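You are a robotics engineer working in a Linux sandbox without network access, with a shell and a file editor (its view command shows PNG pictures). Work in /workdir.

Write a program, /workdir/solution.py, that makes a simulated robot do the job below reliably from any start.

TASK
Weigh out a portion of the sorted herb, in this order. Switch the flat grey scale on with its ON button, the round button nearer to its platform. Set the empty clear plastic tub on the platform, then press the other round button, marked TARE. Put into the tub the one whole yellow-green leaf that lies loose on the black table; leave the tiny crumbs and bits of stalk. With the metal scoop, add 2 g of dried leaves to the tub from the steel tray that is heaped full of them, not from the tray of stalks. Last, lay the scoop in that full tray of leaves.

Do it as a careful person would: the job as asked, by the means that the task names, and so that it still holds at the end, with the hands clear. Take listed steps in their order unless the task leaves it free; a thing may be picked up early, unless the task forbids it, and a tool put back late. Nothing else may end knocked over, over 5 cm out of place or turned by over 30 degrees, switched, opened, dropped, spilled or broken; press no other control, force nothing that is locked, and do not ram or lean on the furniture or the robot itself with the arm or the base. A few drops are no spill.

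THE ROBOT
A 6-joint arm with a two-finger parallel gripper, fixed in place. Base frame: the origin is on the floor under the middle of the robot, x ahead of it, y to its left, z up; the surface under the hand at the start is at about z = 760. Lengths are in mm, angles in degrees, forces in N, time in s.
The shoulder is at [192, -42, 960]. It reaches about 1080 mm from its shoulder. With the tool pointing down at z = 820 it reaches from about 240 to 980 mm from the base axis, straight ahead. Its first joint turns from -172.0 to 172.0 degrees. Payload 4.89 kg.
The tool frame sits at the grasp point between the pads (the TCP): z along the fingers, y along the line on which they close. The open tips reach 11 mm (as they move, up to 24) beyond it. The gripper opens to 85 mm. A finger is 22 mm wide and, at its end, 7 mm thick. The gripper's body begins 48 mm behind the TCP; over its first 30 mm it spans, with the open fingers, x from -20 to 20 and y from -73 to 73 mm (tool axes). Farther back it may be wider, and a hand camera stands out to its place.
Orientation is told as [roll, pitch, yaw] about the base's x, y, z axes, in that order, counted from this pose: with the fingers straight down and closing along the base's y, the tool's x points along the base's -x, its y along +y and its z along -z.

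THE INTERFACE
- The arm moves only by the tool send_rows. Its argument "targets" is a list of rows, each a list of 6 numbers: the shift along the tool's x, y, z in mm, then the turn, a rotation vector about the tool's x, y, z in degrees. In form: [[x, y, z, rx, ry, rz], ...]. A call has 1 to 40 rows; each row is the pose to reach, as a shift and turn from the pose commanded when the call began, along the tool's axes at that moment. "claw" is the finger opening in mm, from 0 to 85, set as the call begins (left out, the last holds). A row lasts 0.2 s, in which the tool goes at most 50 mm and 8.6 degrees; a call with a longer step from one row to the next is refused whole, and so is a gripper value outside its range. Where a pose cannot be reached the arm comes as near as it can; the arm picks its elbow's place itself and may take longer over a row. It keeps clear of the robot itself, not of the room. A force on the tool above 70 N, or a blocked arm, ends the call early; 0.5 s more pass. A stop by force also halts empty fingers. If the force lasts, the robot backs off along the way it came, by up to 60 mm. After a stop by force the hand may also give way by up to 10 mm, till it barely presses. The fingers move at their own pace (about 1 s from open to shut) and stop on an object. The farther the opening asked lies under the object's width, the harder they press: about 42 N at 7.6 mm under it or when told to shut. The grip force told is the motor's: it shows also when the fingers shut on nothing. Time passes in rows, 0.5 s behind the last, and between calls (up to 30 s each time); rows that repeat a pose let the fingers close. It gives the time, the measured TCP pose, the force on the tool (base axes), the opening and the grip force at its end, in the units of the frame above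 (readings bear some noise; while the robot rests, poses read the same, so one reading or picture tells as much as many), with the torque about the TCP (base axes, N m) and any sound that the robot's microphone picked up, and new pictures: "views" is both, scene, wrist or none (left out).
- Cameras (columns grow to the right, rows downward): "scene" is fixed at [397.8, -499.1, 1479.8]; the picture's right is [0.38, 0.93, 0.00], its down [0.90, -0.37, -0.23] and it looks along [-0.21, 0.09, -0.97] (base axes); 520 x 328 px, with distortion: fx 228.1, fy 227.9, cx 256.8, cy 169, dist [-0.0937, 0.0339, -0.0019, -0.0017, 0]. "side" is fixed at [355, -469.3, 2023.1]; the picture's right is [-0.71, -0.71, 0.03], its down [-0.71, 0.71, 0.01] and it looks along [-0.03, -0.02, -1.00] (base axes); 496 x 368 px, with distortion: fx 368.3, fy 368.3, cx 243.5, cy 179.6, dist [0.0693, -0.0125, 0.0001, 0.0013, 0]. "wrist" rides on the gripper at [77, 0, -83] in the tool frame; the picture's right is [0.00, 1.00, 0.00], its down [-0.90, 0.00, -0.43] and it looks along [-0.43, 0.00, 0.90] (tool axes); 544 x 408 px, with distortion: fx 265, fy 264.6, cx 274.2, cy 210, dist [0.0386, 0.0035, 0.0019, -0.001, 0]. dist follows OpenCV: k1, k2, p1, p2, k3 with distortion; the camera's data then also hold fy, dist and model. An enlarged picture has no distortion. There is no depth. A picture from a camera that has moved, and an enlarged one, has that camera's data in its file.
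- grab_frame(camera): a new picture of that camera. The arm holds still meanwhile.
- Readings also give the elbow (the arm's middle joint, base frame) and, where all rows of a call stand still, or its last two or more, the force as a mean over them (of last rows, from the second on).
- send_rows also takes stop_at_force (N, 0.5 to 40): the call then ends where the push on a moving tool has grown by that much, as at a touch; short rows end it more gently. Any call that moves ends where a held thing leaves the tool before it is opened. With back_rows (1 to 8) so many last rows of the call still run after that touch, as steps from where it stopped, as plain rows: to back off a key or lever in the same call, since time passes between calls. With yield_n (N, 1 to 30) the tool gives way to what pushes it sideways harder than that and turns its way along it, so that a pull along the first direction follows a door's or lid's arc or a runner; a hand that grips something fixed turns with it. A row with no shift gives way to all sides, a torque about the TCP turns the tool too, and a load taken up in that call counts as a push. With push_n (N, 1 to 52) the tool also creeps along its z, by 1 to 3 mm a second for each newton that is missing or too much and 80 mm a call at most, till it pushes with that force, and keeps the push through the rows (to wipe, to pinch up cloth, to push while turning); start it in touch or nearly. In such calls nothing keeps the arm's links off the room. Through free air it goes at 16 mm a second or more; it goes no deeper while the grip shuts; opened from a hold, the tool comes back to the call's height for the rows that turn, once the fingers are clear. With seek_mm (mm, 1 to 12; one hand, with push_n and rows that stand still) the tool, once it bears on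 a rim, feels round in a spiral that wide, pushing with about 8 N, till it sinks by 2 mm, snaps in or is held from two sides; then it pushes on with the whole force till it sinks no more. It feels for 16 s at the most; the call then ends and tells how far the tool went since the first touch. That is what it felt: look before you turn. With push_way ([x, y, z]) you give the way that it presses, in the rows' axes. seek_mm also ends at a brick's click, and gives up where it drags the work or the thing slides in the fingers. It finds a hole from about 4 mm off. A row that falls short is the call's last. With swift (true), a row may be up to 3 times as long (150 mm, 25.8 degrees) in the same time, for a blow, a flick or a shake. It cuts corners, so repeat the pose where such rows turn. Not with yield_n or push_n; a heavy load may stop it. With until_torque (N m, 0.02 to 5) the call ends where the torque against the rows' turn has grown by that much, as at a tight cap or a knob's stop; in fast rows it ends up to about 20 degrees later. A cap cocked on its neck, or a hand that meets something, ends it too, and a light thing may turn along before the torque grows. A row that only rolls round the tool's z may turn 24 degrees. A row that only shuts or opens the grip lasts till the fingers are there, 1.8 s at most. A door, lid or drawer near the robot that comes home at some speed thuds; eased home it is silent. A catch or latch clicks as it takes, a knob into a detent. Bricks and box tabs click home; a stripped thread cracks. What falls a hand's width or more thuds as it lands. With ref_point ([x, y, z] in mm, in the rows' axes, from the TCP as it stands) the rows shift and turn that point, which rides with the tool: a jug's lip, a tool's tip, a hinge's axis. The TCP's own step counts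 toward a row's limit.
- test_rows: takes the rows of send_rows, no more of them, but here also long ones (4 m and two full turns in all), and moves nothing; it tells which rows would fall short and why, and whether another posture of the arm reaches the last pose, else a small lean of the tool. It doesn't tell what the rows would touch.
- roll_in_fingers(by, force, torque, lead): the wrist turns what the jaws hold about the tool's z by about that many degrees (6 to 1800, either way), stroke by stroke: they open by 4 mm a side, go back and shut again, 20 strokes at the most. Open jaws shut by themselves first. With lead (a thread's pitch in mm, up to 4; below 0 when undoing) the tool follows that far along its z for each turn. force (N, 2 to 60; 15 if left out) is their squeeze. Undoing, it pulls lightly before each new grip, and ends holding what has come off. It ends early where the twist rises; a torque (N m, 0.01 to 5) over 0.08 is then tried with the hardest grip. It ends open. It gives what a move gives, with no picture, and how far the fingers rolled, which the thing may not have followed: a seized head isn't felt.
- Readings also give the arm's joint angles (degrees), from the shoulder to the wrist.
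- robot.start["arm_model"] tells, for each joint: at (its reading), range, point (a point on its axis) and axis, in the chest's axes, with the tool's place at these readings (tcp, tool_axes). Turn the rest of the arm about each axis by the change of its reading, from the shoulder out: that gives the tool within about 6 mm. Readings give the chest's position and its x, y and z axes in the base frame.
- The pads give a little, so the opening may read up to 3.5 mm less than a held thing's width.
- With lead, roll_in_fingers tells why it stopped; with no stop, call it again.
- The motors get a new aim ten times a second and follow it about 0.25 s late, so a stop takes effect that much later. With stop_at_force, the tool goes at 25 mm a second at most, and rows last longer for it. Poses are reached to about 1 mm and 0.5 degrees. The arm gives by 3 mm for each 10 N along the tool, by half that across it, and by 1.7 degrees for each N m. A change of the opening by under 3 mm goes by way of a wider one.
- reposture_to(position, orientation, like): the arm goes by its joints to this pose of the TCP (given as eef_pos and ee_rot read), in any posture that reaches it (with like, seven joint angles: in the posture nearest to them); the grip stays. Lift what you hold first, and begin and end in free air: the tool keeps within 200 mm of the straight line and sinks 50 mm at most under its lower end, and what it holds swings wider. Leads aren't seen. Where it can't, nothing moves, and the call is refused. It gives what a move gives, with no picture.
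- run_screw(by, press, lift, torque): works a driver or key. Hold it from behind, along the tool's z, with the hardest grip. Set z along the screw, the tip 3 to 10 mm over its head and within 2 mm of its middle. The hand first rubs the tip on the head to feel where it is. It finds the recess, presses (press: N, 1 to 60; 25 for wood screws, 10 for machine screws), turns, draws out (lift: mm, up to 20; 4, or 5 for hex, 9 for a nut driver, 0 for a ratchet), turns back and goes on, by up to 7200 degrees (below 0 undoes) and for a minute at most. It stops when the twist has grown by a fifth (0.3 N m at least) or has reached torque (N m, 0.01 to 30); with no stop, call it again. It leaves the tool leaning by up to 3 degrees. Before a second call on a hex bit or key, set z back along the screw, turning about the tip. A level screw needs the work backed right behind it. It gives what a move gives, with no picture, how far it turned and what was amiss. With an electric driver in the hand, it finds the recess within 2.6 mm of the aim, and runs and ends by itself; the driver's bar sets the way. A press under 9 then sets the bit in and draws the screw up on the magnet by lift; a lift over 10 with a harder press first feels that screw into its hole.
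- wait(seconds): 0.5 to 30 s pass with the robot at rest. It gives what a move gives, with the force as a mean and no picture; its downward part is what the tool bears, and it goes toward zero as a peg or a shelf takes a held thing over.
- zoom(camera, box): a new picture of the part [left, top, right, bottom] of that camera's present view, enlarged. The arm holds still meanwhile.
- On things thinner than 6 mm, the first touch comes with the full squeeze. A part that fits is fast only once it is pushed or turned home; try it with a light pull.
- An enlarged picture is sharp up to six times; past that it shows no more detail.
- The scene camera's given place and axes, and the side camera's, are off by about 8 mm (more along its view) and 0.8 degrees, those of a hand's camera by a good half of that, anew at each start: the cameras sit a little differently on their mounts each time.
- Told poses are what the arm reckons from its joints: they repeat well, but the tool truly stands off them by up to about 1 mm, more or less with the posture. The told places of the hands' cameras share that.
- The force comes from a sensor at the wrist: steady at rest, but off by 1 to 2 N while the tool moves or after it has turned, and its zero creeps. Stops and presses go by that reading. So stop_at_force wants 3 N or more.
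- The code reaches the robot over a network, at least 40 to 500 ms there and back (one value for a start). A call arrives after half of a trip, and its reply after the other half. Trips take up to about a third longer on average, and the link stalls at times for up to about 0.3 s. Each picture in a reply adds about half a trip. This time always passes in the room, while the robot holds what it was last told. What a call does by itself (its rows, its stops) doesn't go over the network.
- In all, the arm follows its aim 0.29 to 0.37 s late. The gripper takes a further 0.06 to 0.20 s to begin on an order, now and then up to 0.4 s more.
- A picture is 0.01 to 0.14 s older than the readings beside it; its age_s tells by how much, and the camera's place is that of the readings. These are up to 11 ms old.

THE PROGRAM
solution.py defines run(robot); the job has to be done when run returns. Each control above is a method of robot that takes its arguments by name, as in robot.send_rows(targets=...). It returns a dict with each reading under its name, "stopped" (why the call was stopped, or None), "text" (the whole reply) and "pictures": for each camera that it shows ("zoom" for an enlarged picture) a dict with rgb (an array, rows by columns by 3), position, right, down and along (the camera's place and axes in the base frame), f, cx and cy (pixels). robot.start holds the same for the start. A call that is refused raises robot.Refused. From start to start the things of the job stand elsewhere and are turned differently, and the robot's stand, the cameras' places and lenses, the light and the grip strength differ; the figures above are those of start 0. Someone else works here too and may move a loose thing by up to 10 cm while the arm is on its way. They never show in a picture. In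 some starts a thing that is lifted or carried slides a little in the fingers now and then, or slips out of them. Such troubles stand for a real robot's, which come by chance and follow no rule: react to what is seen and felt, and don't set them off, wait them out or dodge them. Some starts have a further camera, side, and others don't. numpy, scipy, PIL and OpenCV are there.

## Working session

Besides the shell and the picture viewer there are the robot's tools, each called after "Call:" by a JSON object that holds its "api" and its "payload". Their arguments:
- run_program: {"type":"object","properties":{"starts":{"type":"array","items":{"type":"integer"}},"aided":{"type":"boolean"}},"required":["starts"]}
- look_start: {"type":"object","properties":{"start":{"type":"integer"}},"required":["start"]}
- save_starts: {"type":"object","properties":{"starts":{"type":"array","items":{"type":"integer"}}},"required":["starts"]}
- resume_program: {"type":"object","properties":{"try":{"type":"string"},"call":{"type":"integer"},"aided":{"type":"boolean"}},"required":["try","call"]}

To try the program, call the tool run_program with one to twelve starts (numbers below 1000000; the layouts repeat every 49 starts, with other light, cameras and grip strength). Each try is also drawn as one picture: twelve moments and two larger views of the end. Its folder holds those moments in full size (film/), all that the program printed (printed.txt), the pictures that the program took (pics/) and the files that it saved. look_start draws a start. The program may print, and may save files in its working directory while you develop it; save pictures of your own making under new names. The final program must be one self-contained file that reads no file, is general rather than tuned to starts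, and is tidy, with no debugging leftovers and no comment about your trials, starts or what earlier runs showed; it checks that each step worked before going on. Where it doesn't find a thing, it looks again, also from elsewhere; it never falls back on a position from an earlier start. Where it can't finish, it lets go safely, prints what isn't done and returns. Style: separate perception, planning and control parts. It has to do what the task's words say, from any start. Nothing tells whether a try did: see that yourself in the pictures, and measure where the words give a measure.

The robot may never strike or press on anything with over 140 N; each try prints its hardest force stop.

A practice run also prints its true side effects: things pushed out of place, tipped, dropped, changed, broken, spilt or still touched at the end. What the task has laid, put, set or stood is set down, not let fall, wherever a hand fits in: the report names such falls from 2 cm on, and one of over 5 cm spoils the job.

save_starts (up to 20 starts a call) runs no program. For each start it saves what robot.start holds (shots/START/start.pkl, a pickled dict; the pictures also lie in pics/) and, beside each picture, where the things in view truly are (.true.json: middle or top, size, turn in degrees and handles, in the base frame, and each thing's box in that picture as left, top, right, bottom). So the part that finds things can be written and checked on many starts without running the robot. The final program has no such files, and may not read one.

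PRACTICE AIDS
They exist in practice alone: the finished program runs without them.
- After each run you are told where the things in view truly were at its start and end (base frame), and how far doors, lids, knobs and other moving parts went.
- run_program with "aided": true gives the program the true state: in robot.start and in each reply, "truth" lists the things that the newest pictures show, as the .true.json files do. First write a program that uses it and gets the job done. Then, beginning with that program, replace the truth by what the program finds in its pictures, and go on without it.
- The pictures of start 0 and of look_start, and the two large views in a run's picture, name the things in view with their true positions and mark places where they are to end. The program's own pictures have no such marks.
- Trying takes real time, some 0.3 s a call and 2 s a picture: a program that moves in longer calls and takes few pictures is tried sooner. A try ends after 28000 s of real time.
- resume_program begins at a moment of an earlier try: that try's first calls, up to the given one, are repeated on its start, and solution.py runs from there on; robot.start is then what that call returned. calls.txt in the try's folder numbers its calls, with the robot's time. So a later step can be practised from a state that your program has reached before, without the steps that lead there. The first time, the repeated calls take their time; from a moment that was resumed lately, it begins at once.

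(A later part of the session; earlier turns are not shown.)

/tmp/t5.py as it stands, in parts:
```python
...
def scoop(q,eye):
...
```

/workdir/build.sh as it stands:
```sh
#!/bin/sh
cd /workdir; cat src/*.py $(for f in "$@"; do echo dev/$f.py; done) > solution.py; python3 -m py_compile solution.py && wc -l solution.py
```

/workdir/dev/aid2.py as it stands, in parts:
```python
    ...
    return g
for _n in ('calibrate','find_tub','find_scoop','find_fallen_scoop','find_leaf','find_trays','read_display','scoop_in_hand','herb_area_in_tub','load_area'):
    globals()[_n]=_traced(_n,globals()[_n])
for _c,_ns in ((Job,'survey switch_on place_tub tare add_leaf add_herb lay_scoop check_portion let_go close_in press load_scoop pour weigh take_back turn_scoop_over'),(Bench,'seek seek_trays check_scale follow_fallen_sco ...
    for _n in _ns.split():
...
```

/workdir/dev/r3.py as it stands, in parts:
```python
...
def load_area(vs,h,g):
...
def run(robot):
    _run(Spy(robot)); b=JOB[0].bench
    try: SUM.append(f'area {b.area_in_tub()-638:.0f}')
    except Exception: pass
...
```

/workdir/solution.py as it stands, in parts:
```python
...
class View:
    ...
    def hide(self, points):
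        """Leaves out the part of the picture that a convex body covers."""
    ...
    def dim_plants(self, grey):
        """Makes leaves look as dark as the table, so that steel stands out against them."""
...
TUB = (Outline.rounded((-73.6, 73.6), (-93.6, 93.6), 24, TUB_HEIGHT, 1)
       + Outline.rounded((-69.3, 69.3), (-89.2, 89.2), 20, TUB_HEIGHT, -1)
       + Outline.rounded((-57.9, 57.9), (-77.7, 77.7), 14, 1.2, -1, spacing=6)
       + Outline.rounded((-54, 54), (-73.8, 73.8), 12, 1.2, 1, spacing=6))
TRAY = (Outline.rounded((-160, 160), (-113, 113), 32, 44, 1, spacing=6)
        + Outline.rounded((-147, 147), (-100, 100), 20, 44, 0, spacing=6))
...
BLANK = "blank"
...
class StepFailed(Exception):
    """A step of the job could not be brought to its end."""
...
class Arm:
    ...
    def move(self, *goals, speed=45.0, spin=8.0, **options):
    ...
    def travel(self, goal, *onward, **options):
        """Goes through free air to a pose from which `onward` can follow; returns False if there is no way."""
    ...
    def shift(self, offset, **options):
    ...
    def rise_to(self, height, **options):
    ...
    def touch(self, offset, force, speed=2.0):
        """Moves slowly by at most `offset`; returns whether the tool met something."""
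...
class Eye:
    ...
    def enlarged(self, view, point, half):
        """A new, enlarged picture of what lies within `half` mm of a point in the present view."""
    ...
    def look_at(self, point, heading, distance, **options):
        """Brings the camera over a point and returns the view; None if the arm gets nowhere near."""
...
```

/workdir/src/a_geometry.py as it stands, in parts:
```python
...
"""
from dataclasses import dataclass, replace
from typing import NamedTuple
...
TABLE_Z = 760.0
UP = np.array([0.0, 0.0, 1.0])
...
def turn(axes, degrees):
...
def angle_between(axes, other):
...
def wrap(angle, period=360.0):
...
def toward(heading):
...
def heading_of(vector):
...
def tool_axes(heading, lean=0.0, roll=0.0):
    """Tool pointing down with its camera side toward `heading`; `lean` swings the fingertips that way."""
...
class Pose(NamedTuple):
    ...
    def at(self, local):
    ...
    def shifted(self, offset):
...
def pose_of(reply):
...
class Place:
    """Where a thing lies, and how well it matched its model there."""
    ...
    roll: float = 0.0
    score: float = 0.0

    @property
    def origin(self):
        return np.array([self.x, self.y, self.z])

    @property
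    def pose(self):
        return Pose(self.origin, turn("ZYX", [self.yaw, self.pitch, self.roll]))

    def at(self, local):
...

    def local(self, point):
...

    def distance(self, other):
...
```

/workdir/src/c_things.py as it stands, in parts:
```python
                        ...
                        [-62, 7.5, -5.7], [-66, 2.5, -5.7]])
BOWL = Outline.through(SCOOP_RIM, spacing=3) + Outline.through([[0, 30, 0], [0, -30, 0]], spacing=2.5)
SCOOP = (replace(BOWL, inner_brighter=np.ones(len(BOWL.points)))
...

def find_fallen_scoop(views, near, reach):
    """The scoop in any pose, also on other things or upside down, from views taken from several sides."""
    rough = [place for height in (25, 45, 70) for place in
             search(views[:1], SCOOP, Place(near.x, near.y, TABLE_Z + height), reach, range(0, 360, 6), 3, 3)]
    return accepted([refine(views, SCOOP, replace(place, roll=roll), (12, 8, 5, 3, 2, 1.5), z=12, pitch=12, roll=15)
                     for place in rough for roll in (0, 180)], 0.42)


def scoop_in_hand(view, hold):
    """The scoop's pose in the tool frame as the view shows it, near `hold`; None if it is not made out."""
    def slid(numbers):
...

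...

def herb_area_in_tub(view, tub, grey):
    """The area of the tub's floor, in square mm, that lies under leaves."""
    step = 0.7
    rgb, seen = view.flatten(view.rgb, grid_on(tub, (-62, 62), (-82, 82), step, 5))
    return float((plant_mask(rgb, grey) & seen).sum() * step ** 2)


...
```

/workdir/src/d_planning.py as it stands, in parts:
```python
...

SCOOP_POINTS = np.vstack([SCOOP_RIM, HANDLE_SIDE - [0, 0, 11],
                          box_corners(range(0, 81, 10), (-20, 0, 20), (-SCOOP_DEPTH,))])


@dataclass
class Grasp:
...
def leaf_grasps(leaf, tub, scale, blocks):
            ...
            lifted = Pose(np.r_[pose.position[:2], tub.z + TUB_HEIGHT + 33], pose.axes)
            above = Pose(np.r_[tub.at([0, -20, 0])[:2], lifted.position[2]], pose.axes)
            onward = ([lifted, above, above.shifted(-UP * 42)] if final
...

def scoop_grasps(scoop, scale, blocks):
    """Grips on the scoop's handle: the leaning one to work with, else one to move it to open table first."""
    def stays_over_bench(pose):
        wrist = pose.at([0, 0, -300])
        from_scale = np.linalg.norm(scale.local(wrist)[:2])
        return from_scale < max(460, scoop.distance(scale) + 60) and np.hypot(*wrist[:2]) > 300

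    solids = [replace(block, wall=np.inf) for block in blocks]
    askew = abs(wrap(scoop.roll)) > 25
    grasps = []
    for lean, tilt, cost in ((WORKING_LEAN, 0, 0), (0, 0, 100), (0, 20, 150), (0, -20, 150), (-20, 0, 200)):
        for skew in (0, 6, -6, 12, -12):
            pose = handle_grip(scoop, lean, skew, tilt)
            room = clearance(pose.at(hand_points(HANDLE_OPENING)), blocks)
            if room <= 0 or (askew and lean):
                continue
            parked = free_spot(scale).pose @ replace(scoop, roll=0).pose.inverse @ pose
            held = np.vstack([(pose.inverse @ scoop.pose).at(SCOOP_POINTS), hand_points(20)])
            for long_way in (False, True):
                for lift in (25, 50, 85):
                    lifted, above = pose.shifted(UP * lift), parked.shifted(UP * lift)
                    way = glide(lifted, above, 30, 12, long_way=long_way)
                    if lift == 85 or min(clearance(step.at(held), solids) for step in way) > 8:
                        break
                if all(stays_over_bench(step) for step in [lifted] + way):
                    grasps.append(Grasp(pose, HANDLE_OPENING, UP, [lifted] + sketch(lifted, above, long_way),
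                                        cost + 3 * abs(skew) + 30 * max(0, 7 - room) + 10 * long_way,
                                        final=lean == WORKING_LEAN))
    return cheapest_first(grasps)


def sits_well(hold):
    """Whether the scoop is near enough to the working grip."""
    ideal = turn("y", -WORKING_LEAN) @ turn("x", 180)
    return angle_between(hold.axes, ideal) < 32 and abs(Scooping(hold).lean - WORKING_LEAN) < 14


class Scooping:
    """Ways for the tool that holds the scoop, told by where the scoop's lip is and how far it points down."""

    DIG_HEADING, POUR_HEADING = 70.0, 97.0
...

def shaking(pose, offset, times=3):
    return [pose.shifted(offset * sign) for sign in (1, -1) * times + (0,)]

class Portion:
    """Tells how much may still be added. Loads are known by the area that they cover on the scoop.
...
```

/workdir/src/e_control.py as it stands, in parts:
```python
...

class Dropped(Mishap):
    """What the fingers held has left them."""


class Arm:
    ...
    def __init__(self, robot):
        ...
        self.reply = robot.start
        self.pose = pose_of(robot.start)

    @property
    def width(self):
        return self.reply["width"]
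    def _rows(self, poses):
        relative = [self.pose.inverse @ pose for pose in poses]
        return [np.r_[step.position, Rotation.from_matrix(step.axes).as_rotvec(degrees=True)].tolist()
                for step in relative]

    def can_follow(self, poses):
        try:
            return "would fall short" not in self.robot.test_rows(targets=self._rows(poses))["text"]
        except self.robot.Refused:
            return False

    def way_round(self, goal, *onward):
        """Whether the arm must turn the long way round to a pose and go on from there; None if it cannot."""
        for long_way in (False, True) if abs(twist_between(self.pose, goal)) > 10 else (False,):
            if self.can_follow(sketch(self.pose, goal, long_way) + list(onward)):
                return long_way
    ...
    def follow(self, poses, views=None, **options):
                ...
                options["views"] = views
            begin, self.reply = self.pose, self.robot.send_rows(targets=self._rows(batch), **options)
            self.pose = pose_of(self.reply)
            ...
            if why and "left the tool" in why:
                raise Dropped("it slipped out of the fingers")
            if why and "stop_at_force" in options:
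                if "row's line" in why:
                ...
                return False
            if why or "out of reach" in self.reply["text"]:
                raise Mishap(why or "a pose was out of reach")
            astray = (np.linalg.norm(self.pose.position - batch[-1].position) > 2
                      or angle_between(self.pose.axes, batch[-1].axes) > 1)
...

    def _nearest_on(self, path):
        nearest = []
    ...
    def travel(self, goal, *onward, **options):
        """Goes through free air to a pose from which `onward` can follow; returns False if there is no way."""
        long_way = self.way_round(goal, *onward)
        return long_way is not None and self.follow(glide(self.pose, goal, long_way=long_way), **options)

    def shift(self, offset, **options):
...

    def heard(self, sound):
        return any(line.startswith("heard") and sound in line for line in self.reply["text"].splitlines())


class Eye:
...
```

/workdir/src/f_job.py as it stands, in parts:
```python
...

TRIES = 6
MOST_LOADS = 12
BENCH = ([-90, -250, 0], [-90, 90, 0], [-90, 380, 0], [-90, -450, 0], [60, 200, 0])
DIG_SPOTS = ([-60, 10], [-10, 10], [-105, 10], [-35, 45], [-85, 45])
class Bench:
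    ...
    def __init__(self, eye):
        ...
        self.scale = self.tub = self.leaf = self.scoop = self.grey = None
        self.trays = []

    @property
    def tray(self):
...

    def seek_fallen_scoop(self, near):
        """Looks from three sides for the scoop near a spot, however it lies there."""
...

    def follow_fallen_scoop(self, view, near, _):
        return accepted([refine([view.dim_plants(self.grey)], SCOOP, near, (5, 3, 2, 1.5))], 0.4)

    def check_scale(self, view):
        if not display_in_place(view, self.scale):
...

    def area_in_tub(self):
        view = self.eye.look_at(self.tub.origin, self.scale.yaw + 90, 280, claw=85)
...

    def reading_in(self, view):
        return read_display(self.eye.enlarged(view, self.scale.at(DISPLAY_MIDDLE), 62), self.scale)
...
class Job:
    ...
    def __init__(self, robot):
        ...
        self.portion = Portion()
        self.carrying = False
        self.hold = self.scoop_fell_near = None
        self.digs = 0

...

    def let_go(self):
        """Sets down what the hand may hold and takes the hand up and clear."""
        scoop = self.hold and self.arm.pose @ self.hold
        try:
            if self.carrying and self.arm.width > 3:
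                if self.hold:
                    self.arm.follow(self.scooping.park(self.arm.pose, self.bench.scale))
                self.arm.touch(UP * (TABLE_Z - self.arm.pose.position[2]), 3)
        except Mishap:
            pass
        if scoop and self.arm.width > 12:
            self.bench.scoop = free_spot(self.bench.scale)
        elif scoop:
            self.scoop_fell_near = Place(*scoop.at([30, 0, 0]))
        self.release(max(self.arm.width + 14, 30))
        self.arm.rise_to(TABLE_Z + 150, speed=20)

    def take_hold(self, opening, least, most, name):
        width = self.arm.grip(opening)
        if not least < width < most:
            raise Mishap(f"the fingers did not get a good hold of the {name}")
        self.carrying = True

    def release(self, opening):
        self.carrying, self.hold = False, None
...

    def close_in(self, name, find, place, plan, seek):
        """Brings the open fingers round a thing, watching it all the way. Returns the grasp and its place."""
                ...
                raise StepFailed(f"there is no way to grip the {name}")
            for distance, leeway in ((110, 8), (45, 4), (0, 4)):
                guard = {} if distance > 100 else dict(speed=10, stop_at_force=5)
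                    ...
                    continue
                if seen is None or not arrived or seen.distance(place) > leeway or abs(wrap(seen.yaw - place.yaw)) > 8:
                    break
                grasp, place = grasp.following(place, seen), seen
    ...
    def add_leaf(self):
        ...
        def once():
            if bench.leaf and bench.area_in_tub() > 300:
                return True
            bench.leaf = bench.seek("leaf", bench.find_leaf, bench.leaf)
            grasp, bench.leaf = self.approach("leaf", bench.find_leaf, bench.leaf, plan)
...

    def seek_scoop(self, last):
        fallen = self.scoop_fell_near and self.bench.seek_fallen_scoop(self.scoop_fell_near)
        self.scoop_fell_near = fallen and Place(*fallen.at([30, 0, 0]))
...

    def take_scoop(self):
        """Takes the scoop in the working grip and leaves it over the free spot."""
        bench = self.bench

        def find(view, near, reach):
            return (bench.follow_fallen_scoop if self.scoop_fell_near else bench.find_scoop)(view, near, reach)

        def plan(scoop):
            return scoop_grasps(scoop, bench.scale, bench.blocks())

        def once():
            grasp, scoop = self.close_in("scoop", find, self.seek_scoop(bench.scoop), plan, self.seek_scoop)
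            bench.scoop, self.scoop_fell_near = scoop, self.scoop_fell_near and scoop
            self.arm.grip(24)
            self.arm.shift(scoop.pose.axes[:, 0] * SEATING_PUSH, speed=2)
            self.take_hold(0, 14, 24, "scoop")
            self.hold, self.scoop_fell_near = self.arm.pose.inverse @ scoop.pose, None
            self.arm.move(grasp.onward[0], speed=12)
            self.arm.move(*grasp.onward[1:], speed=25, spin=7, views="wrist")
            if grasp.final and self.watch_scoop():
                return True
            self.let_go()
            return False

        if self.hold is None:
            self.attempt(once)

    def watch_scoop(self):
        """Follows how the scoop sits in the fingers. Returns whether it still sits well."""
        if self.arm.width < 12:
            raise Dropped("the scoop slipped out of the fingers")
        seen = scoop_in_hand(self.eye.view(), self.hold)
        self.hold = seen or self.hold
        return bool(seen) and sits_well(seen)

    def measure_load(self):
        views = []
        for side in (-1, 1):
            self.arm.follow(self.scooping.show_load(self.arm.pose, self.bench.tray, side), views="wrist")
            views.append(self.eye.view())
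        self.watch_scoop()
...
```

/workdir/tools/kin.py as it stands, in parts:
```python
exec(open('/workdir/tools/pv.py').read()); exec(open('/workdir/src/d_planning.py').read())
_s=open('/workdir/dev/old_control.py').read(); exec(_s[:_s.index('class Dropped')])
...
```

View /workdir/view/a.png

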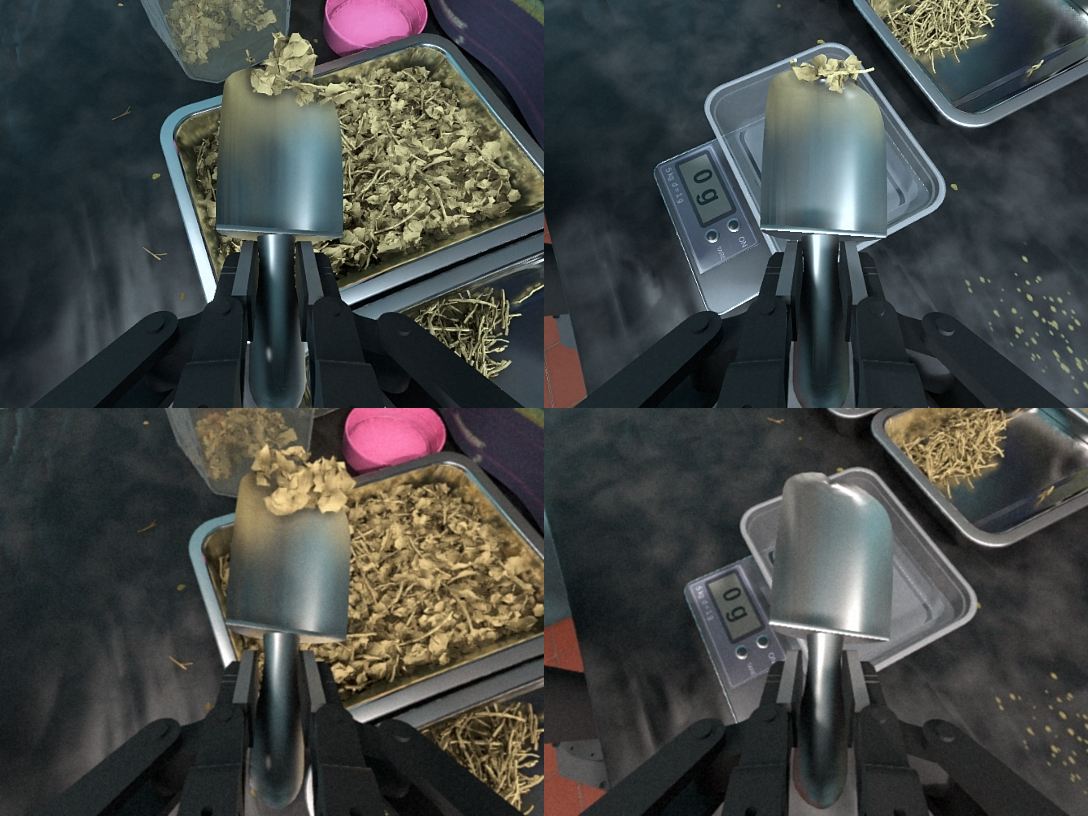

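```bash
cd /workdir && cp -r src /workdir/dev/src_021 && python3 - <<'E'
import re
def sub(path,old,new):
    s=open(path).read(); assert s.count(old)==1,(path,old[:50],s.count(old)); open(path,'w').write(s.replace(old,new))
A,B,C,D,E,F=[f'src/{n}.py' for n in 'a_geometry b_vision c_things d_planning e_control f_job'.split()]
sub(A,'from dataclasses import','from contextlib import suppress\nfrom dataclasses import')
sub(A,'''    score: float = 0.0

    @property
    def origin''','''    score: float = 0.0

    @classmethod
    def of(cls, pose):
        return cls(*pose.position, *Rotation.from_matrix(pose.axes).as_euler("ZYX", degrees=True))

    @property
    def origin''')
# control
sub(E,'''class Dropped(Mishap):
    """What the fingers held has left them."""
''','''class FellShort(Mishap):
    """The arm could not reach a pose."""
''')
sub(E,'''        self.pose = pose_of(robot.start)

    @property''','''        self.pose = pose_of(robot.start)
        self.holding = False

    @property''')
sub(E,'''        relative = [self.pose.inverse @ pose for pose in poses]
        return [np.r_[step.position, Rotation.from_matrix(step.axes).as_rotvec(degrees=True)].tolist()
                for step in relative]

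    def can_follow(self, poses):
        try:
            return "would fall short" not in self.robot.test_rows(targets=self._rows(poses))["text"]
''','''        relative = [self.pose.inverse @ pose for pose in poses]
        return np.array([np.r_[step.position, Rotation.from_matrix(step.axes).as_rotvec(degrees=True)]
                         for step in relative])

    def can_follow(self, poses):
        """The test takes a row's turn as it is written, so turns are counted on past half a circle."""
        rows, last = self._rows(poses), np.zeros(3)
        for row in rows:
            axis = row[3:] / max(np.linalg.norm(row[3:]), 1e-9)
            row[3:] += 360 * axis * np.round((last - row[3:]) @ axis / 360)
            last = row[3:]
        try:
            return "would fall short" not in self.robot.test_rows(targets=rows.tolist())["text"]
''')
sub(E,'targets=self._rows(batch), **options','targets=self._rows(batch).tolist(), **options')
sub(E,'''                raise Dropped("it slipped out of the fingers")
''','''                self.lose_hold()
''')
sub(E,'''            if why or "out of reach" in self.reply["text"]:
                raise Mishap(why or "a pose was out of reach")
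''','''            if why:
                raise Mishap(why)
            if "out of reach" in self.reply["text"]:
                raise FellShort("a pose was out of reach")
''')
sub(E,'''    def _nearest_on(''','''    def lose_hold(self):
        self.holding = False
        raise Mishap("what the fingers held slipped out of them")

    def _nearest_on(''')
sub(E,'''        long_way = self.way_round(goal, *onward)
        return long_way is not None and self.follow(glide(self.pose, goal, long_way=long_way), **options)
''','''        begin, long_way = self.pose, self.way_round(goal, *onward)
        try:
            return long_way is not None and self.follow(glide(begin, goal, long_way=long_way), **options)
        except FellShort:
            self.follow(glide(self.pose, begin, long_way=long_way and self.way_round(begin)))
            return False
''')
sub(E,'''
    def heard(self, sound):
        return any(line.startswith("heard") and sound in line for line in self.reply["text"].splitlines())
''','')
# planning
s=open(D).read()
a=s.index('def scoop_grasps'); b=s.index('def shaking')
s=s[:a]+'''def scoop_grasps(scoop, scale, blocks):
    """Grips on the scoop's handle: the leaning one to work with, else one to move it to open table first."""
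    def stays_over_bench(pose):
        wrist = pose.at([0, 0, -300])
        from_scale = np.linalg.norm(scale.local(wrist)[:2])
        return from_scale < max(460, scoop.distance(scale) + 60) and np.hypot(*wrist[:2]) > 300

    solids = [replace(block, wall=np.inf) for block in blocks]
    grips = [(0, 0, 100), (0, 20, 150), (0, -20, 150), (-20, 0, 200)] + [(WORKING_LEAN, 0, 0)] * lies_flat(scoop)
    grasps = []
    for lean, tilt, cost in grips:
        for skew in (0, 6, -6, 12, -12):
            pose = handle_grip(scoop, lean, skew, tilt)
            room = clearance(pose.at(hand_points(HANDLE_OPENING)), blocks)
            if room <= 0:
                continue
            parked = free_spot(scale).pose @ replace(scoop, roll=0).pose.inverse @ pose
            held = np.vstack([(pose.inverse @ scoop.pose).at(SCOOP_POINTS), hand_points(20)])
            for long_way in (False, True):
                for lift in (25, 50, 85):
                    lifted = pose.shifted(UP * lift)
                    above = parked.shifted(UP * (lift + max(pose.position[2] - parked.position[2], 0)))
                    way = glide(lifted, above, 30, 12, long_way=long_way)
                    if lift == 85 or min(clearance(step.at(held), solids) for step in way) > 8:
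                        break
                if all(stays_over_bench(step) for step in [lifted] + way):
                    grasps.append(Grasp(pose, HANDLE_OPENING, UP, [lifted] + sketch(lifted, above, long_way),
                                        cost + 3 * abs(skew) + 30 * max(0, 7 - room) + 10 * long_way,
                                        final=lean == WORKING_LEAN))
    return cheapest_first(grasps)


def rolling_over(scale):
    """From an upright grip on the handle: the hand rolls so far that an upturned scoop tips onto its bowl."""
    spot = scale.at([-130, 260, 0])
    rolled = tool_axes(scale.yaw + 90, 0, -75)
    return [Pose(spot + UP * 110, tool_axes(scale.yaw + 90)), Pose(spot + UP * 110, rolled),
            Pose(spot + UP * 56, rolled)]


def sits_well(hold):
    """Whether the scoop is near enough to the working grip."""
    ideal = turn("y", -WORKING_LEAN) @ turn("x", 180)
    return angle_between(hold.axes, ideal) < 34 and abs(Scooping(hold).lean - WORKING_LEAN) < 18


class Scooping:
    """Ways for the tool that holds the scoop, told by where the scoop's lip is and how far it points down."""

    DIG_HEADING, EMPTY_HEADING, POUR_HEADING = 70.0, 165.0, 97.0
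    LEAN_RANGE = (-72.0, 50.0)

    def __init__(self, hold):
        self.lip = hold.at(SCOOP_LIP)
        self.lean = float(np.degrees(np.arctan2(hold.axes[2, 0], hold.axes[0, 0])))

    def pose(self, frame, lip, pitch, heading):
        axes = tool_axes(frame.yaw + heading, np.clip(self.lean - pitch, *self.LEAN_RANGE))
        return Pose(frame.at(lip) - axes @ self.lip, axes)

    def through(self, begin, frame, *legs):
        """Each leg is (lip, pitch, heading, mm a row)."""
        poses = [begin]
        for lip, pitch, heading, speed in legs:
            poses += glide(poses[-1], self.pose(frame, lip, pitch, heading), speed, min(7.0, 1.5 + speed / 4),
                           self.lip, ease=speed > 30)
        return poses[1:]

    def over_tray(self, begin, tray, side=0):
        return self.through(begin, tray, ([-50 + 15 * side, 30, 105], -5, self.DIG_HEADING, 25))

    def dig(self, begin, tray, spot, stroke, height):
        """Down to `height` in the heap, `stroke` mm along through it to a spot, and up with the bowl level."""
        def leg(part, height, pitch, speed):
            return np.r_[spot, height] + toward(self.DIG_HEADING) * stroke * part, pitch, self.DIG_HEADING, speed

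        return self.through(begin, tray, leg(-0.8, 95, 20, 30), leg(-0.8, 46, 35, 20), leg(-0.55, height, 35, 5),
                            leg(0, height, 30, 7), leg(0.2, 55, 0, 6), ([-50, 35, 100], -15, self.DIG_HEADING, 20))

    def empty(self, begin, tray):
        """Tips the bowl out over the heap, with the hand swung toward the robot and away from the tall jar."""
        return self.through(begin, tray, ([-50, -25, 70], self.lean - 5, 80, 22),
                            ([-50, -25, 62], self.lean + 25, self.EMPTY_HEADING, 22),
                            ([-40, -25, 62], 120, self.EMPTY_HEADING, 22))

    def come_up(self, begin, tray):
        return self.through(begin, tray, ([-50, -25, 62], self.lean + 25, self.EMPTY_HEADING, 22),
                            ([-50, -25, 70], self.lean - 5, 80, 22))

    def hover(self, begin, scale, speed):
        """Level over the tub, where the camera sees the display beside the scoop."""
        return self.through(begin, scale, ([5, 20, 115], -3, 62, speed))

    def tip_out(self, begin, scale):
        """Tips the bowl past upright, with its lip just over the middle of the tub."""
        return self.through(begin, scale, ([0, 12, 88], 35, self.POUR_HEADING, 20),
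                            ([0, 7, 72], 65, self.POUR_HEADING, 20), ([0, 0, 75], 115, self.POUR_HEADING, 20))

    def tip_back(self, begin, scale):
        return self.through(begin, scale, ([0, 12, 92], 45, self.POUR_HEADING, 25))

    def park(self, begin, scale):
        """Clear of things and with the hand upright, then over to the free spot and down to the table."""
        here, spot = scale.local(begin.at(self.lip)), np.array([-50, 380, 24])
        if np.linalg.norm(here[:2] - spot[:2]) < 60:
            return self.through(begin, scale, (spot, 0, 90, 15))
        height = max(here[2], 110)
        heading = heading_of(begin.axes[:, 1]) - 90 - scale.yaw
        rising = glide(begin, begin.shifted(UP * (height - here[2])), 20)
        return rising + self.through(rising[-1], scale, (np.r_[here[:2], height], max(self.lean - 25, 0), heading, 20),
                                     (np.r_[spot[:2], height], max(self.lean - 25, 0), 90, 25), (spot, 0, 90, 15))

    def lay(self, begin, tray):
        """Level over the heap, with the handle and the fingers inside the tray's rim."""
        return self.through(begin, tray, ([55, 42, 105], 0, 30, 35), ([55, 42, 48], 0, 30, 20))


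'''+s[b:]
a=s.index('class Portion')
s=s[:a]+'''def pinch_in_tub(tub, spot):
    """The tool's pose just over the tub's floor for a pinch at a spot; the fingers close along the tub."""
    x, y = np.clip(tub.local(spot)[:2], (-42, -32), (42, 32))
    return Pose(tub.at([x, y, 36]), tool_axes(tub.yaw + 180))


class Portion:
    """Tells how much may still be added. Loads are known by the area that they cover on the scoop.

    The display rounds to whole grams and shows anything under two as zero, so it hides how near the goal is.
    """

    GRAMS = 2
    LEAST_AREA_PER_GRAM = 1050.0
    SMALL_LOAD = 500.0

    def __init__(self):
        self.most_in_tub = 0.15

    def add(self, load):
        self.most_in_tub += load / self.LEAST_AREA_PER_GRAM

    def note(self, shown):
        self.most_in_tub = float(np.clip(self.most_in_tub, shown - 0.5, max(shown, 1) + 0.5))

    @property
    def largest_load(self):
        return (self.GRAMS + 0.4 - self.most_in_tub) * self.LEAST_AREA_PER_GRAM

    @property
    def has_room(self):
        return self.largest_load > self.SMALL_LOAD


def dig_for(load):
    """The stroke and the height of the lip with which a dig takes up somewhat less than a load."""
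    sizes = (0, 500, 950, 2350)
    return float(np.interp(load, sizes, (6, 8, 10, 45))), float(np.interp(load, sizes, (26, 20, 13, 12)))
'''
s=s.replace("tub.at([0, -20, 0])","tub.at([0, -28, 0])")
open(D,'w').write(s)
sub(C,'''def scoop_in_hand(''','''def lies_flat(scoop):
    """Whether the scoop rests on its bowl on the bare table."""
    return abs(scoop.z - TABLE_Z - SCOOP_DEPTH) < 6 and abs(scoop.pitch) < 7 and abs(wrap(scoop.roll)) < 26


def scoop_in_hand(''')
s=open(C).read(); a=s.index('def find_fallen_scoop'); b=s.index('def lies_flat')
s=s[:a]+'''def find_fallen_scoop(views, near, reach):
    """The scoop in any pose, also on other things or upside down, from views taken from several sides."""
    rough = [place for height in (8, 28, 45, 60, 75) for place in
             search(views, SCOOP, Place(near.x, near.y, TABLE_Z + height, pitch=5), reach, range(0, 360, 6), 3, 2)]
    fits = [refine(views, SCOOP, replace(place, roll=roll), z=12, pitch=12, roll=15)
            for place in rough + [near] for roll in (0, 180)]
    return accepted([place for place in fits if place.at(SCOOP_POINTS)[:, 2].min() > TABLE_Z - 7], 0.36)


'''+s[b:]
s=s.replace('''BOWL = Outline''','''SCOOP_POINTS = np.vstack([SCOOP_RIM, HANDLE_SIDE - [0, 0, 11],
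                          box_corners(range(0, 81, 10), (-10, 0, 10), (1 - SCOOP_DEPTH,))])
BOWL = Outline''')
s=s.replace('''def herb_area_in_tub(view, tub, grey):
    """The area of the tub's floor, in square mm, that lies under leaves."""
    step = 0.7
    rgb, seen = view.flatten(view.rgb, grid_on(tub, (-62, 62), (-82, 82), step, 5))
    return float((plant_mask(rgb, grey) & seen).sum() * step ** 2)
''','''def has_moved(view, outline, place):
    """Whether an outline matches clearly better some way off its known place."""
    stayed = refine([view], outline, place, (4, 3, 2, 1.5), x=3, y=3, yaw=2)
    other = locate([view], outline, place, 130, place.yaw + np.arange(-30, 31, 5), count=2)[0]
    return other.distance(place) > 12 and other.score > stayed.score + 0.08


def herb_in_tub(view, tub, grey):
    """The points of the tub's floor that lie under leaves, one for each square mm."""
    points = grid_on(tub, (-62, 62), (-82, 82), 1.0, 5)
    rgb, seen = view.flatten(view.rgb, points)
    return points[plant_mask(rgb, grey) & seen]
''')
open(C,'w').write(s)
sub(D,'''SCOOP_POINTS = np.vstack([SCOOP_RIM, HANDLE_SIDE - [0, 0, 11],
                          box_corners(range(0, 81, 10), (-20, 0, 20), (-SCOOP_DEPTH,))])


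''','')
E
cat > /tmp/k.py <<'E'
__name__='x'; exec(open('/workdir/tools/t_kin4.py').read())
for lean in (40,30,60):
  sc=Scooping(hold(lean)); res={}
  for K,S,Y,p0,q0 in stands():
        g=sc.pose(S,[-50,380,60],0,90); q=trace(K,q0,glide(p0,g))[0][-1]
        def go(name,P,keep=True):
            global g,q
            Q,R,H=trace(K,q,P)
            res.setdefault(name,[]).append((R.min(),H.min(),min(jar_gap(K,a,S,b) for a,b in zip(Q,P)),np.abs(np.diff(np.vstack([q,Q]),axis=0)).max(),len(P)))
            if keep: g,q=P[-1],Q[-1]; go('park',sc.park(g,S),False)
        go('over',sc.over_tray(g,Y))
        for spot in ((-105,10),(-10,10),(-35,45)):
            go('dig',sc.dig(g,Y,spot,45,12)); go('over',sc.over_tray(g,Y,1))
        go('empty',sc.empty(g,Y)); go('up',sc.come_up(g,Y)); go('dig',sc.dig(g,Y,(-60,10),10,12))
        go('hover',sc.hover(g,S,35)); go('tip',sc.tip_out(g,S)); go('back',sc.tip_back(g,S)); go('hover',sc.hover(g,S,25)); go('lay',sc.lay(g,Y))
        if lean==40:
            P=[g]
            for p in [g.shifted(UP*60)]+rolling_over(S): P+=glide(P[-1],p,25,7)
            go('roll',P[1:],False); tip=S.local(P[-1].at([0,0,100])); wr=S.local(P[-1].at([0,0,-300]))
            gap=clearance(P[-1].at(hand_points(45)),[tray_block(Y)]); low=P[-1].at(hand_points(45))[:,2].min()-760
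  print(lean,' | '.join(f'{n} r{min(x[0] for x in v):.0f} h{min(x[1] for x in v):.0f} jar{min(x[2] for x in v):.0f} dq{max(x[3] for x in v):.0f} n{max(x[4] for x in v)}' for n,v in res.items()))
print(tip.round(),wr.round(),gap,low)
E
python3 /tmp/k.py
```

```text
40 over r42 h275 jar236 dq3 n13 | park r-268 h167 jar-94 dq34 n73 | dig r39 h259 jar132 dq6 n48 | empty r26 h152 jar118 dq13 n28 | up r26 h189 jar118 dq13 n20 | hover r55 h261 jar237 dq6 n18 | tip r11 h178 jar245 dq11 n21 | back r18 h221 jar259 dq13 n10 | lay r29 h200 jar154 dq7 n27 | roll r-44 h22 jar149 dq34 n31
30 over r41 h287 jar217 dq5 n13 | park r-261 h177 jar-114 dq35 n72 | dig r36 h261 jar120 dq6 n49 | empty r24 h161 jar117 dq13 n27 | up r24 h197 jar117 dq13 n20 | hover r57 h262 jar236 dq7 n19 | tip r12 h186 jar253 dq12 n19 | back r18 h224 jar267 dq12 n9 | lay r31 h237 jar146 dq6 n27
60 over r44 h304 jar231 dq5 n13 | park r-265 h195 jar-111 dq42 n74 | dig r39 h254 jar165 dq6 n42 | empty r30 h196 jar106 dq14 n26 | up r30 h236 jar106 dq14 n18 | hover r44 h303 jar230 dq5 n18 | tip r27 h261 jar259 dq9 n20 | back r35 h297 jar275 dq10 n11 | lay r26 h179 jar161 dq8 n27
[-33. 260.  30.] [-420.  260.  134.] 199.18261833853796 6.365570496227406
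```

```bash
cd /workdir && python3 - <<'E'
p='src/d_planning.py'; s=open(p).read()
s=s.replace("tool_axes(scale.yaw + 90, 0, -75)","tool_axes(scale.yaw + 90, 0, 75)")
s=s.replace("heading_of(begin.axes[:, 1]) - 90 - scale.yaw","heading_of(begin.axes[:, 1]) + 90 - scale.yaw")
s=s.replace('''        return rising + self.through(rising[-1], scale, (np.r_[here[:2], height], max(self.lean - 25, 0), heading, 20),
                                     (np.r_[spot[:2], height], max(self.lean - 25, 0), 90, 25), (spot, 0, 90, 15))''','''        return rising + self.through(rising[-1], scale, (np.r_[here[:2], height], self.lean, heading, 20),
                                     (np.r_[spot[:2], height], self.lean, 90, 25), (spot, 0, 90, 15))''')
open(p,'w').write(s)
E
python3 /tmp/k.py
```

```text
40 over r42 h275 jar236 dq3 n13 | park r-159 h167 jar88 dq32 n46 | dig r39 h259 jar132 dq6 n48 | empty r26 h152 jar118 dq13 n28 | up r26 h189 jar118 dq13 n20 | hover r55 h261 jar237 dq6 n18 | tip r11 h178 jar245 dq11 n21 | back r18 h221 jar259 dq13 n10 | lay r29 h200 jar154 dq7 n27 | roll r28 h215 jar149 dq9 n31
30 over r41 h287 jar217 dq5 n13 | park r-162 h177 jar101 dq33 n45 | dig r36 h261 jar120 dq6 n49 | empty r24 h161 jar117 dq13 n27 | up r24 h197 jar117 dq13 n20 | hover r57 h262 jar236 dq7 n19 | tip r12 h186 jar253 dq12 n19 | back r18 h224 jar267 dq12 n9 | lay r31 h237 jar146 dq6 n27
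60 over r44 h304 jar231 dq5 n13 | park r-153 h195 jar57 dq44 n47 | dig r39 h254 jar165 dq6 n42 | empty r30 h196 jar106 dq14 n26 | up r30 h236 jar106 dq14 n18 | hover r44 h303 jar230 dq5 n18 | tip r27 h261 jar259 dq9 n20 | back r35 h297 jar275 dq10 n11 | lay r26 h179 jar161 dq8 n27
[-227.  260.   30.] [160. 260. 134.] 23.873882487060087 6.365570496227406
```

```bash
cd /workdir && sed -i "s/go('park',sc.park(g,S),False)/go('p_'+name,sc.park(g,S),False)/" /tmp/k.py && python3 /tmp/k.py | tr '|' '\n' | grep p_ | tr '\n' '|'
```

```text
 p_over r37 h261 jar118 dq7 n34 | p_dig r39 h261 jar116 dq6 n34 | p_empty r-159 h167 jar117 dq32 n46 | p_up r33 h261 jar152 dq8 n28 | p_hover r39 h261 jar196 dq6 n39 | p_tip r11 h195 jar196 dq12 n42 | p_back r39 h261 jar196 dq6 n30 | p_lay r12 h216 jar88 dq22 n44 | p_over r37 h273 jar133 dq6 n32 | p_dig r37 h271 jar131 dq6 n32 | p_empty r-162 h177 jar117 dq33 n45 | p_up r35 h273 jar167 dq8 n27 | p_hover r37 h273 jar205 dq5 n36 | p_tip r12 h203 jar205 dq12 n41 | p_back r37 h273 jar205 dq6 n31 | p_lay r26 h252 jar101 dq15 n41| p_over r29 h267 jar80 dq8 n37 | p_dig r36 h267 jar78 dq7 n36 | p_empty r-110 h212 jar117 dq44 n46 | p_up r29 h267 jar116 dq9 n30 | p_hover r40 h267 jar177 dq6 n41 | p_tip r27 h267 jar177 dq9 n41 | p_back r40 h267 jar177 dq6 n34 | p_lay r-153 h195 jar57 dq30 n47|
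```

```bash
cd /workdir && python3 - <<'E'
p='src/d_planning.py'; s=open(p).read()
a=s.index('    def park('); b=s.index('    def lay(')
s=s[:a]+'''    def park(self, begin, scale):
        """Up clear of things, then over to the free spot and down to just above the table."""
        here, spot = scale.local(begin.at(self.lip)), np.array([-50, 380, 24])
        height = here[2] if np.linalg.norm(here[:2] - spot[:2]) < 60 else max(here[2], 110)
        rising = glide(begin, begin.shifted(UP * (height - here[2])), 20)
        return rising + self.through(rising[-1], scale, (np.r_[spot[:2], height], 0, 90, 25), (spot, 0, 90, 15))

'''+s[b:]
open(p,'w').write(s)
E
python3 /tmp/k.py | tr '|' '\n' | grep p_ | tr '\n' '|'
```

```text
 p_over r39 h261 jar237 dq3 n21 | p_dig r39 h261 jar234 dq3 n20 | p_empty r39 h167 jar92 dq10 n33 | p_up r34 h261 jar194 dq7 n23 | p_hover r39 h261 jar268 dq2 n26 | p_tip r11 h195 jar245 dq11 n34 | p_back r39 h261 jar268 dq3 n26 | p_lay r29 h216 jar154 dq5 n31 | p_over r37 h273 jar217 dq4 n21 | p_dig r37 h271 jar230 dq3 n20 | p_empty r37 h177 jar94 dq9 n32 | p_up r36 h273 jar206 dq7 n22 | p_hover r37 h273 jar254 dq3 n26 | p_tip r12 h203 jar253 dq11 n33 | p_back r37 h273 jar254 dq3 n26 | p_lay r31 h252 jar146 dq4 n31| p_over r41 h267 jar230 dq3 n21 | p_dig r41 h267 jar227 dq3 n20 | p_empty r41 h212 jar90 dq10 n33 | p_up r30 h267 jar159 dq7 n24 | p_hover r41 h267 jar278 dq2 n26 | p_tip r27 h267 jar257 dq8 n33 | p_back r41 h267 jar278 dq2 n26 | p_lay r26 h195 jar161 dq6 n31|
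```

```bash
cd /workdir && python3 - <<'E'
def sub(path,old,new):
    s=open(path).read(); assert s.count(old)==1,(path,old[:50],s.count(old)); open(path,'w').write(s.replace(old,new))
def between(path,start,end,new):
    s=open(path).read(); a=s.index(start); b=s.index(end,a) if end else len(s); open(path,'w').write(s[:a]+new+s[b:])
D,F='src/d_planning.py','src/f_job.py'
sub(D,"np.array([-50, 380, 24])","np.array([-50, 380, 42])")
sub(F,"TRIES = 6\nMOST_LOADS = 12\n","TRIES = 8\nMOST_LOADS = 16\n")
sub(F,"        self.trays = []\n","        self.trays = []\n        self.scoop_astray = False\n")
between(F,"    def seek_fallen_scoop","    def check_scale",'''    def study_scoop(self, near):
        """Looks from three sides for the scoop near a place, however it lies there."""
        spot, views = np.r_[near.at([25, 0, 0])[:2], TABLE_Z + 30], []
        for heading, side in ((180, 180), (120, 60), (120, 300)):
            view = self.eye.look_at(spot + toward(self.scale.yaw + side) * 45, self.scale.yaw + heading, 330, claw=85)
            if view:
                views.append(self.eye.enlarged(view, spot, 135).dim_plants(self.grey))
        return find_fallen_scoop(views, near, 150) if views else None

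    def seek_scoop(self, last):
        """Finds the scoop; one that has fallen or been tipped over need not lie flat on the table."""
        if not self.scoop_astray:
            self.scoop = self.seek("scoop", self.find_scoop, last)
            return self.scoop
        for near in (last, Place(*self.tray.at([-60, -20, 30])), self.scale, free_spot(self.scale), None):
            scoop = self.study_scoop(near or self.seek("scoop", self.find_scoop, None))
            if scoop:
                self.scoop, self.scoop_astray = scoop, not lies_flat(scoop)
                return scoop
        raise StepFailed("the scoop was not found")

    def follow_scoop(self, view, near, reach):
        if not self.scoop_astray:
            return self.find_scoop(view, near, reach)
        return accepted([refine([view.dim_plants(self.grey)], SCOOP, near, (5, 3, 2, 1.5))], 0.36)

''')
between(F,"    def area_in_tub","    def reading_in",'''    def herb_in_tub(self):
        view = self.eye.look_at(self.tub.origin, self.scale.yaw + 90, 280, claw=85)
        if view is None:
            raise StepFailed("the tub is out of reach")
        return herb_in_tub(self.eye.enlarged(view, self.tub.origin, 110), self.tub, self.grey)

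''')
sub(F,'''        self.carrying = False
        self.hold = self.scoop_fell_near = None
''','''        self.hold = self.leaf_in_tub = None
''')
between(F,"    def let_go","    def close_in",'''    def let_go(self):
        """Sets down what the hand may hold and takes the hand up and clear."""
        with suppress(Mishap):
            if self.arm.holding and self.hold:
                self.arm.follow(self.scooping.park(self.arm.pose, self.bench.scale))
        with suppress(Mishap):
            if self.arm.holding:
                self.arm.touch(UP * (TABLE_Z - self.arm.pose.position[2]), 3, speed=4)
        self.release(max(self.arm.width + 14, 30))
        self.arm.rise_to(TABLE_Z + 150, speed=20)

    def take_hold(self, opening, least, most, name):
        if not least < self.arm.grip(opening) < most:
            raise Mishap(f"the fingers did not get a good hold of the {name}")
        self.arm.holding = True

    def release(self, opening):
        if self.hold:
            self.bench.scoop = Place.of(self.arm.pose @ self.hold)
            self.bench.scoop_astray |= not self.arm.holding
        self.arm.holding, self.hold = False, None
        self.arm.grip(min(opening, 85))

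''')
sub(F,"for distance, leeway in ((110, 8), (45, 4), (0, 4)):","for distance, leeway, swerve in ((110, 8, 8), (45, 4, 8), (0, 4, 20)):")
sub(F,'''                if seen is None or not arrived or seen.distance(place) > leeway or abs(wrap(seen.yaw - place.yaw)) > 8:
''','''                if not (seen and arrived and seen.distance(place) < leeway and abs(wrap(seen.yaw - place.yaw)) < swerve):
''')
sub(F,'''            if bench.leaf and bench.area_in_tub() > 300:
                return True
''','''            covered = bench.herb_in_tub() if bench.leaf else []
            if len(covered) > 300:
                self.leaf_in_tub = bench.tub.local(covered.mean(axis=0))
                return True
''')
between(F,"    def seek_scoop(self, last):\n        fallen",None,'''    def take_scoop(self):
        """Takes the scoop in the working grip and leaves it over the free spot."""
        bench = self.bench

        def plan(scoop):
            return scoop_grasps(scoop, bench.scale, bench.blocks())

        def once():
            grasp, scoop = self.close_in("scoop", bench.follow_scoop, bench.seek_scoop(bench.scoop), plan,
                                         bench.seek_scoop)
            self.arm.grip(24)
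            self.arm.shift(scoop.pose.axes[:, 0] * SEATING_PUSH, speed=2)
            self.hold = self.arm.pose.inverse @ scoop.pose
            self.take_hold(0, 14, 24, "scoop")
            self.arm.move(grasp.onward[0], speed=12)
            self.arm.move(*grasp.onward[1:], speed=25, spin=7, views="wrist")
            if grasp.final and self.watch_scoop():
                return True
            if abs(wrap(scoop.roll)) > 110:
                self.turn_scoop_over()
            self.let_go()
            return False

        if self.hold is None:
            self.attempt(once)

    def turn_scoop_over(self):
        upright, rolled, low = rolling_over(self.bench.scale)
        self.arm.move(upright, rolled, low, speed=20, spin=6)
        self.release(40)
        self.arm.shift(toward(self.bench.scale.yaw) * 40, speed=8)
        self.arm.move(rolled.shifted(toward(self.bench.scale.yaw) * 40), upright.shifted(UP * 30), speed=20)

    def watch_scoop(self):
        """Follows how the scoop sits in the fingers. Returns whether it still sits well."""
        if self.arm.width < 12:
            self.arm.lose_hold()
        seen = scoop_in_hand(self.eye.view(), self.hold)
        self.hold = seen or self.hold
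        return bool(seen) and sits_well(seen)

    def view_past_scoop(self):
        view = self.eye.view()
        view.hide((view.tool @ self.hold).at(SCOOP_POINTS))
        return view

    def measure_load(self):
        views = []
        for side in (-1, 1):
            self.arm.follow(self.scooping.over_tray(self.arm.pose, self.bench.tray, side), views="wrist")
            views.append(self.eye.view())
        self.watch_scoop()
        return load_area(views, self.hold, self.bench.grey)

    def shake(self, size):
        heading = heading_of(self.arm.pose.axes[:, 1]) + 90
        self.arm.follow(shaking(self.arm.pose, toward(heading) * size), swift=True)

    def load_scoop(self, most):
        """Digs up leaves that cover at most `most` and returns what they cover; None if no dig gave that."""
        tray = self.bench.tray
        self.arm.follow(self.scooping.over_tray(self.arm.pose, tray), views="wrist")
        if has_moved(self.view_past_scoop(), TRAY, tray):
            self.let_go()
            self.bench.seek_trays()
            raise Mishap("the tray was not where it had been")
        aim = most
        for _ in range(TRIES):
            self.arm.follow(self.scooping.dig(self.arm.pose, tray, DIG_SPOTS[self.digs % len(DIG_SPOTS)], *dig_for(aim)))
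            self.digs += 1
            self.shake(15)
            load = self.measure_load()
            if most / 4 < load <= most:
                return load
            if load > most:
                self.arm.follow(self.scooping.empty(self.arm.pose, tray))
                self.shake(10)
                self.arm.follow(self.scooping.come_up(self.arm.pose, tray))
            aim = 0.7 * min(aim, most) if load > most else aim + 150
        return None

    def hover(self, speed):
        """Holds the scoop over the tub and sees that all is in place. Returns whether the scoop sits well."""
        self.arm.follow(self.scooping.hover(self.arm.pose, self.bench.scale, speed), views="wrist")
        well = self.watch_scoop()
        if refine([self.view_past_scoop()], TUB, self.bench.tub, (4, 3, 2, 1.5), x=3, y=3, yaw=2).score < 0.42:
            raise Mishap("the tub was not where it had been")
        return well

    def pour(self, load):
        """Carries the load to the tub and tips it in. Returns what the display then shows, if it can be read."""
        self.hover(35)
        self.portion.add(load)
        self.arm.follow(self.scooping.tip_out(self.arm.pose, self.bench.scale))
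        self.shake(10)
        self.arm.follow(self.scooping.tip_back(self.arm.pose, self.bench.scale))
        well = self.hover(25)
        shown = self.bench.reading_in(self.eye.view())
        if not well:
            self.let_go()
        return shown

    def weigh(self):
        """Reads the display with a free hand, after seeing to it that the tub stands alone on the platform."""
        bench = self.bench
        if bench.scoop_astray and scale_block(bench.scale).beside(bench.seek_scoop(bench.scoop).at(SCOOP_POINTS)).min() < 20:
            self.take_scoop()
        self.let_go()
        self.place_tub()
        return bench.reading()

    def take_back(self):
        """Pinches a few dried leaves out of the tub, away from the whole leaf, and returns them to the tray."""
        bench = self.bench
        spot = thickest_spot(bench.herb_in_tub(), bench.tub.at(self.leaf_in_tub))
        pinch = pinch_in_tub(bench.tub, spot)
        above = pinch.shifted(UP * 55)
        over_tray = Pose(bench.tray.at([-70, 0, 115]), pinch.axes)
        if not self.arm.travel(above, pinch, above, over_tray, claw=32):
            raise StepFailed("the leaves in the tub are out of reach")
        self.arm.move(pinch, speed=15, stop_at_force=3)
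        self.arm.touch(-UP * 16, 3)
        self.arm.shift(UP * 4)
        self.arm.grip(0)
        self.arm.move(above, speed=15)
        self.arm.move(over_tray, over_tray.shifted(-UP * 50), speed=25)
        self.release(30)
        self.arm.rise_to(TABLE_Z + 150, speed=20)

    def add_herb(self):
        def once():
            shown = 0 if self.digs == 0 and not self.bench.scoop_astray else None
            for _ in range(MOST_LOADS):
                if shown is None or shown == BLANK or shown > Portion.GRAMS:
                    shown = self.weigh()
                if shown == BLANK:
                    raise StepFailed("the scale has gone off")
                self.portion.note(shown)
                if shown > Portion.GRAMS:
                    self.take_back()
                    continue
                if shown == Portion.GRAMS and not self.portion.has_room:
                    return True
                self.take_scoop()
                load = self.load_scoop(self.portion.largest_load)
                if load is None and shown == Portion.GRAMS:
                    return True
                if load is None:
                    raise Mishap("the scoop took up no fitting load")
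                shown = self.pour(load)
            return False

        self.attempt(once)

    def lay_scoop(self):
        bench = self.bench

        def once():
            self.take_scoop()
            self.arm.follow(self.scooping.lay(self.arm.pose, bench.tray))
            self.arm.touch(-UP * 32, 4, speed=4)
            self.release(HANDLE_OPENING)
            bench.scoop_astray = True
            self.arm.shift(UP * 110, speed=15)
            return tray_block(bench.tray).beside(bench.seek_scoop(bench.scoop).at(SCOOP_POINTS)).max() < 0

        self.attempt(once)

    def check_portion(self):
        self.bench.tub = self.bench.seek("tub", find_tub, self.bench.tub)
        shown = self.bench.reading()
        if not self.bench.tub_is_on_platform() or shown != Portion.GRAMS:
            raise StepFailed(f"the display shows {shown} g" if shown != Portion.GRAMS else "the tub has shifted")
''')
sub(D,"def pinch_in_tub",'''def thickest_spot(points, avoid):
    """Where points lie closest together, at least a hand's pinch away from a spot if that can be."""
    points = points[::7]
    if not len(points):
        raise StepFailed("no leaves were seen in the tub")
    apart = np.linalg.norm(points[:, None] - points, axis=2)
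    clear = np.linalg.norm(points - avoid, axis=1).clip(max=42)
    return points[np.argmax((apart < 13).sum(axis=1) + 10 * clear)]


def pinch_in_tub''')
p='dev/aid2.py'; s=open(p).read()
s=s.replace("'herb_area_in_tub',","'has_moved',").replace("follow_fallen_scoop","follow_scoop").replace("seek seek_trays","seek seek_trays study_scoop")
s=s.replace("for _n in ('calibrate','find_tub','find_scoop',","for _n in ('calibrate','find_tub',")
open(p,'w').write(s)
p='dev/r3.py'; s=open(p).read()
s=s.replace("b.area_in_tub()","len(b.herb_in_tub())")
open(p,'w').write(s)
E
./build.sh aid2 r3; awk 'length>120{print FILENAME": "FNR}' src/*.py; python3 -m pyflakes solution.py 2>/dev/null | head
```

```text
1776 solution.py
src/f_job.py: 242
src/f_job.py: 423
src/f_job.py: 460
```

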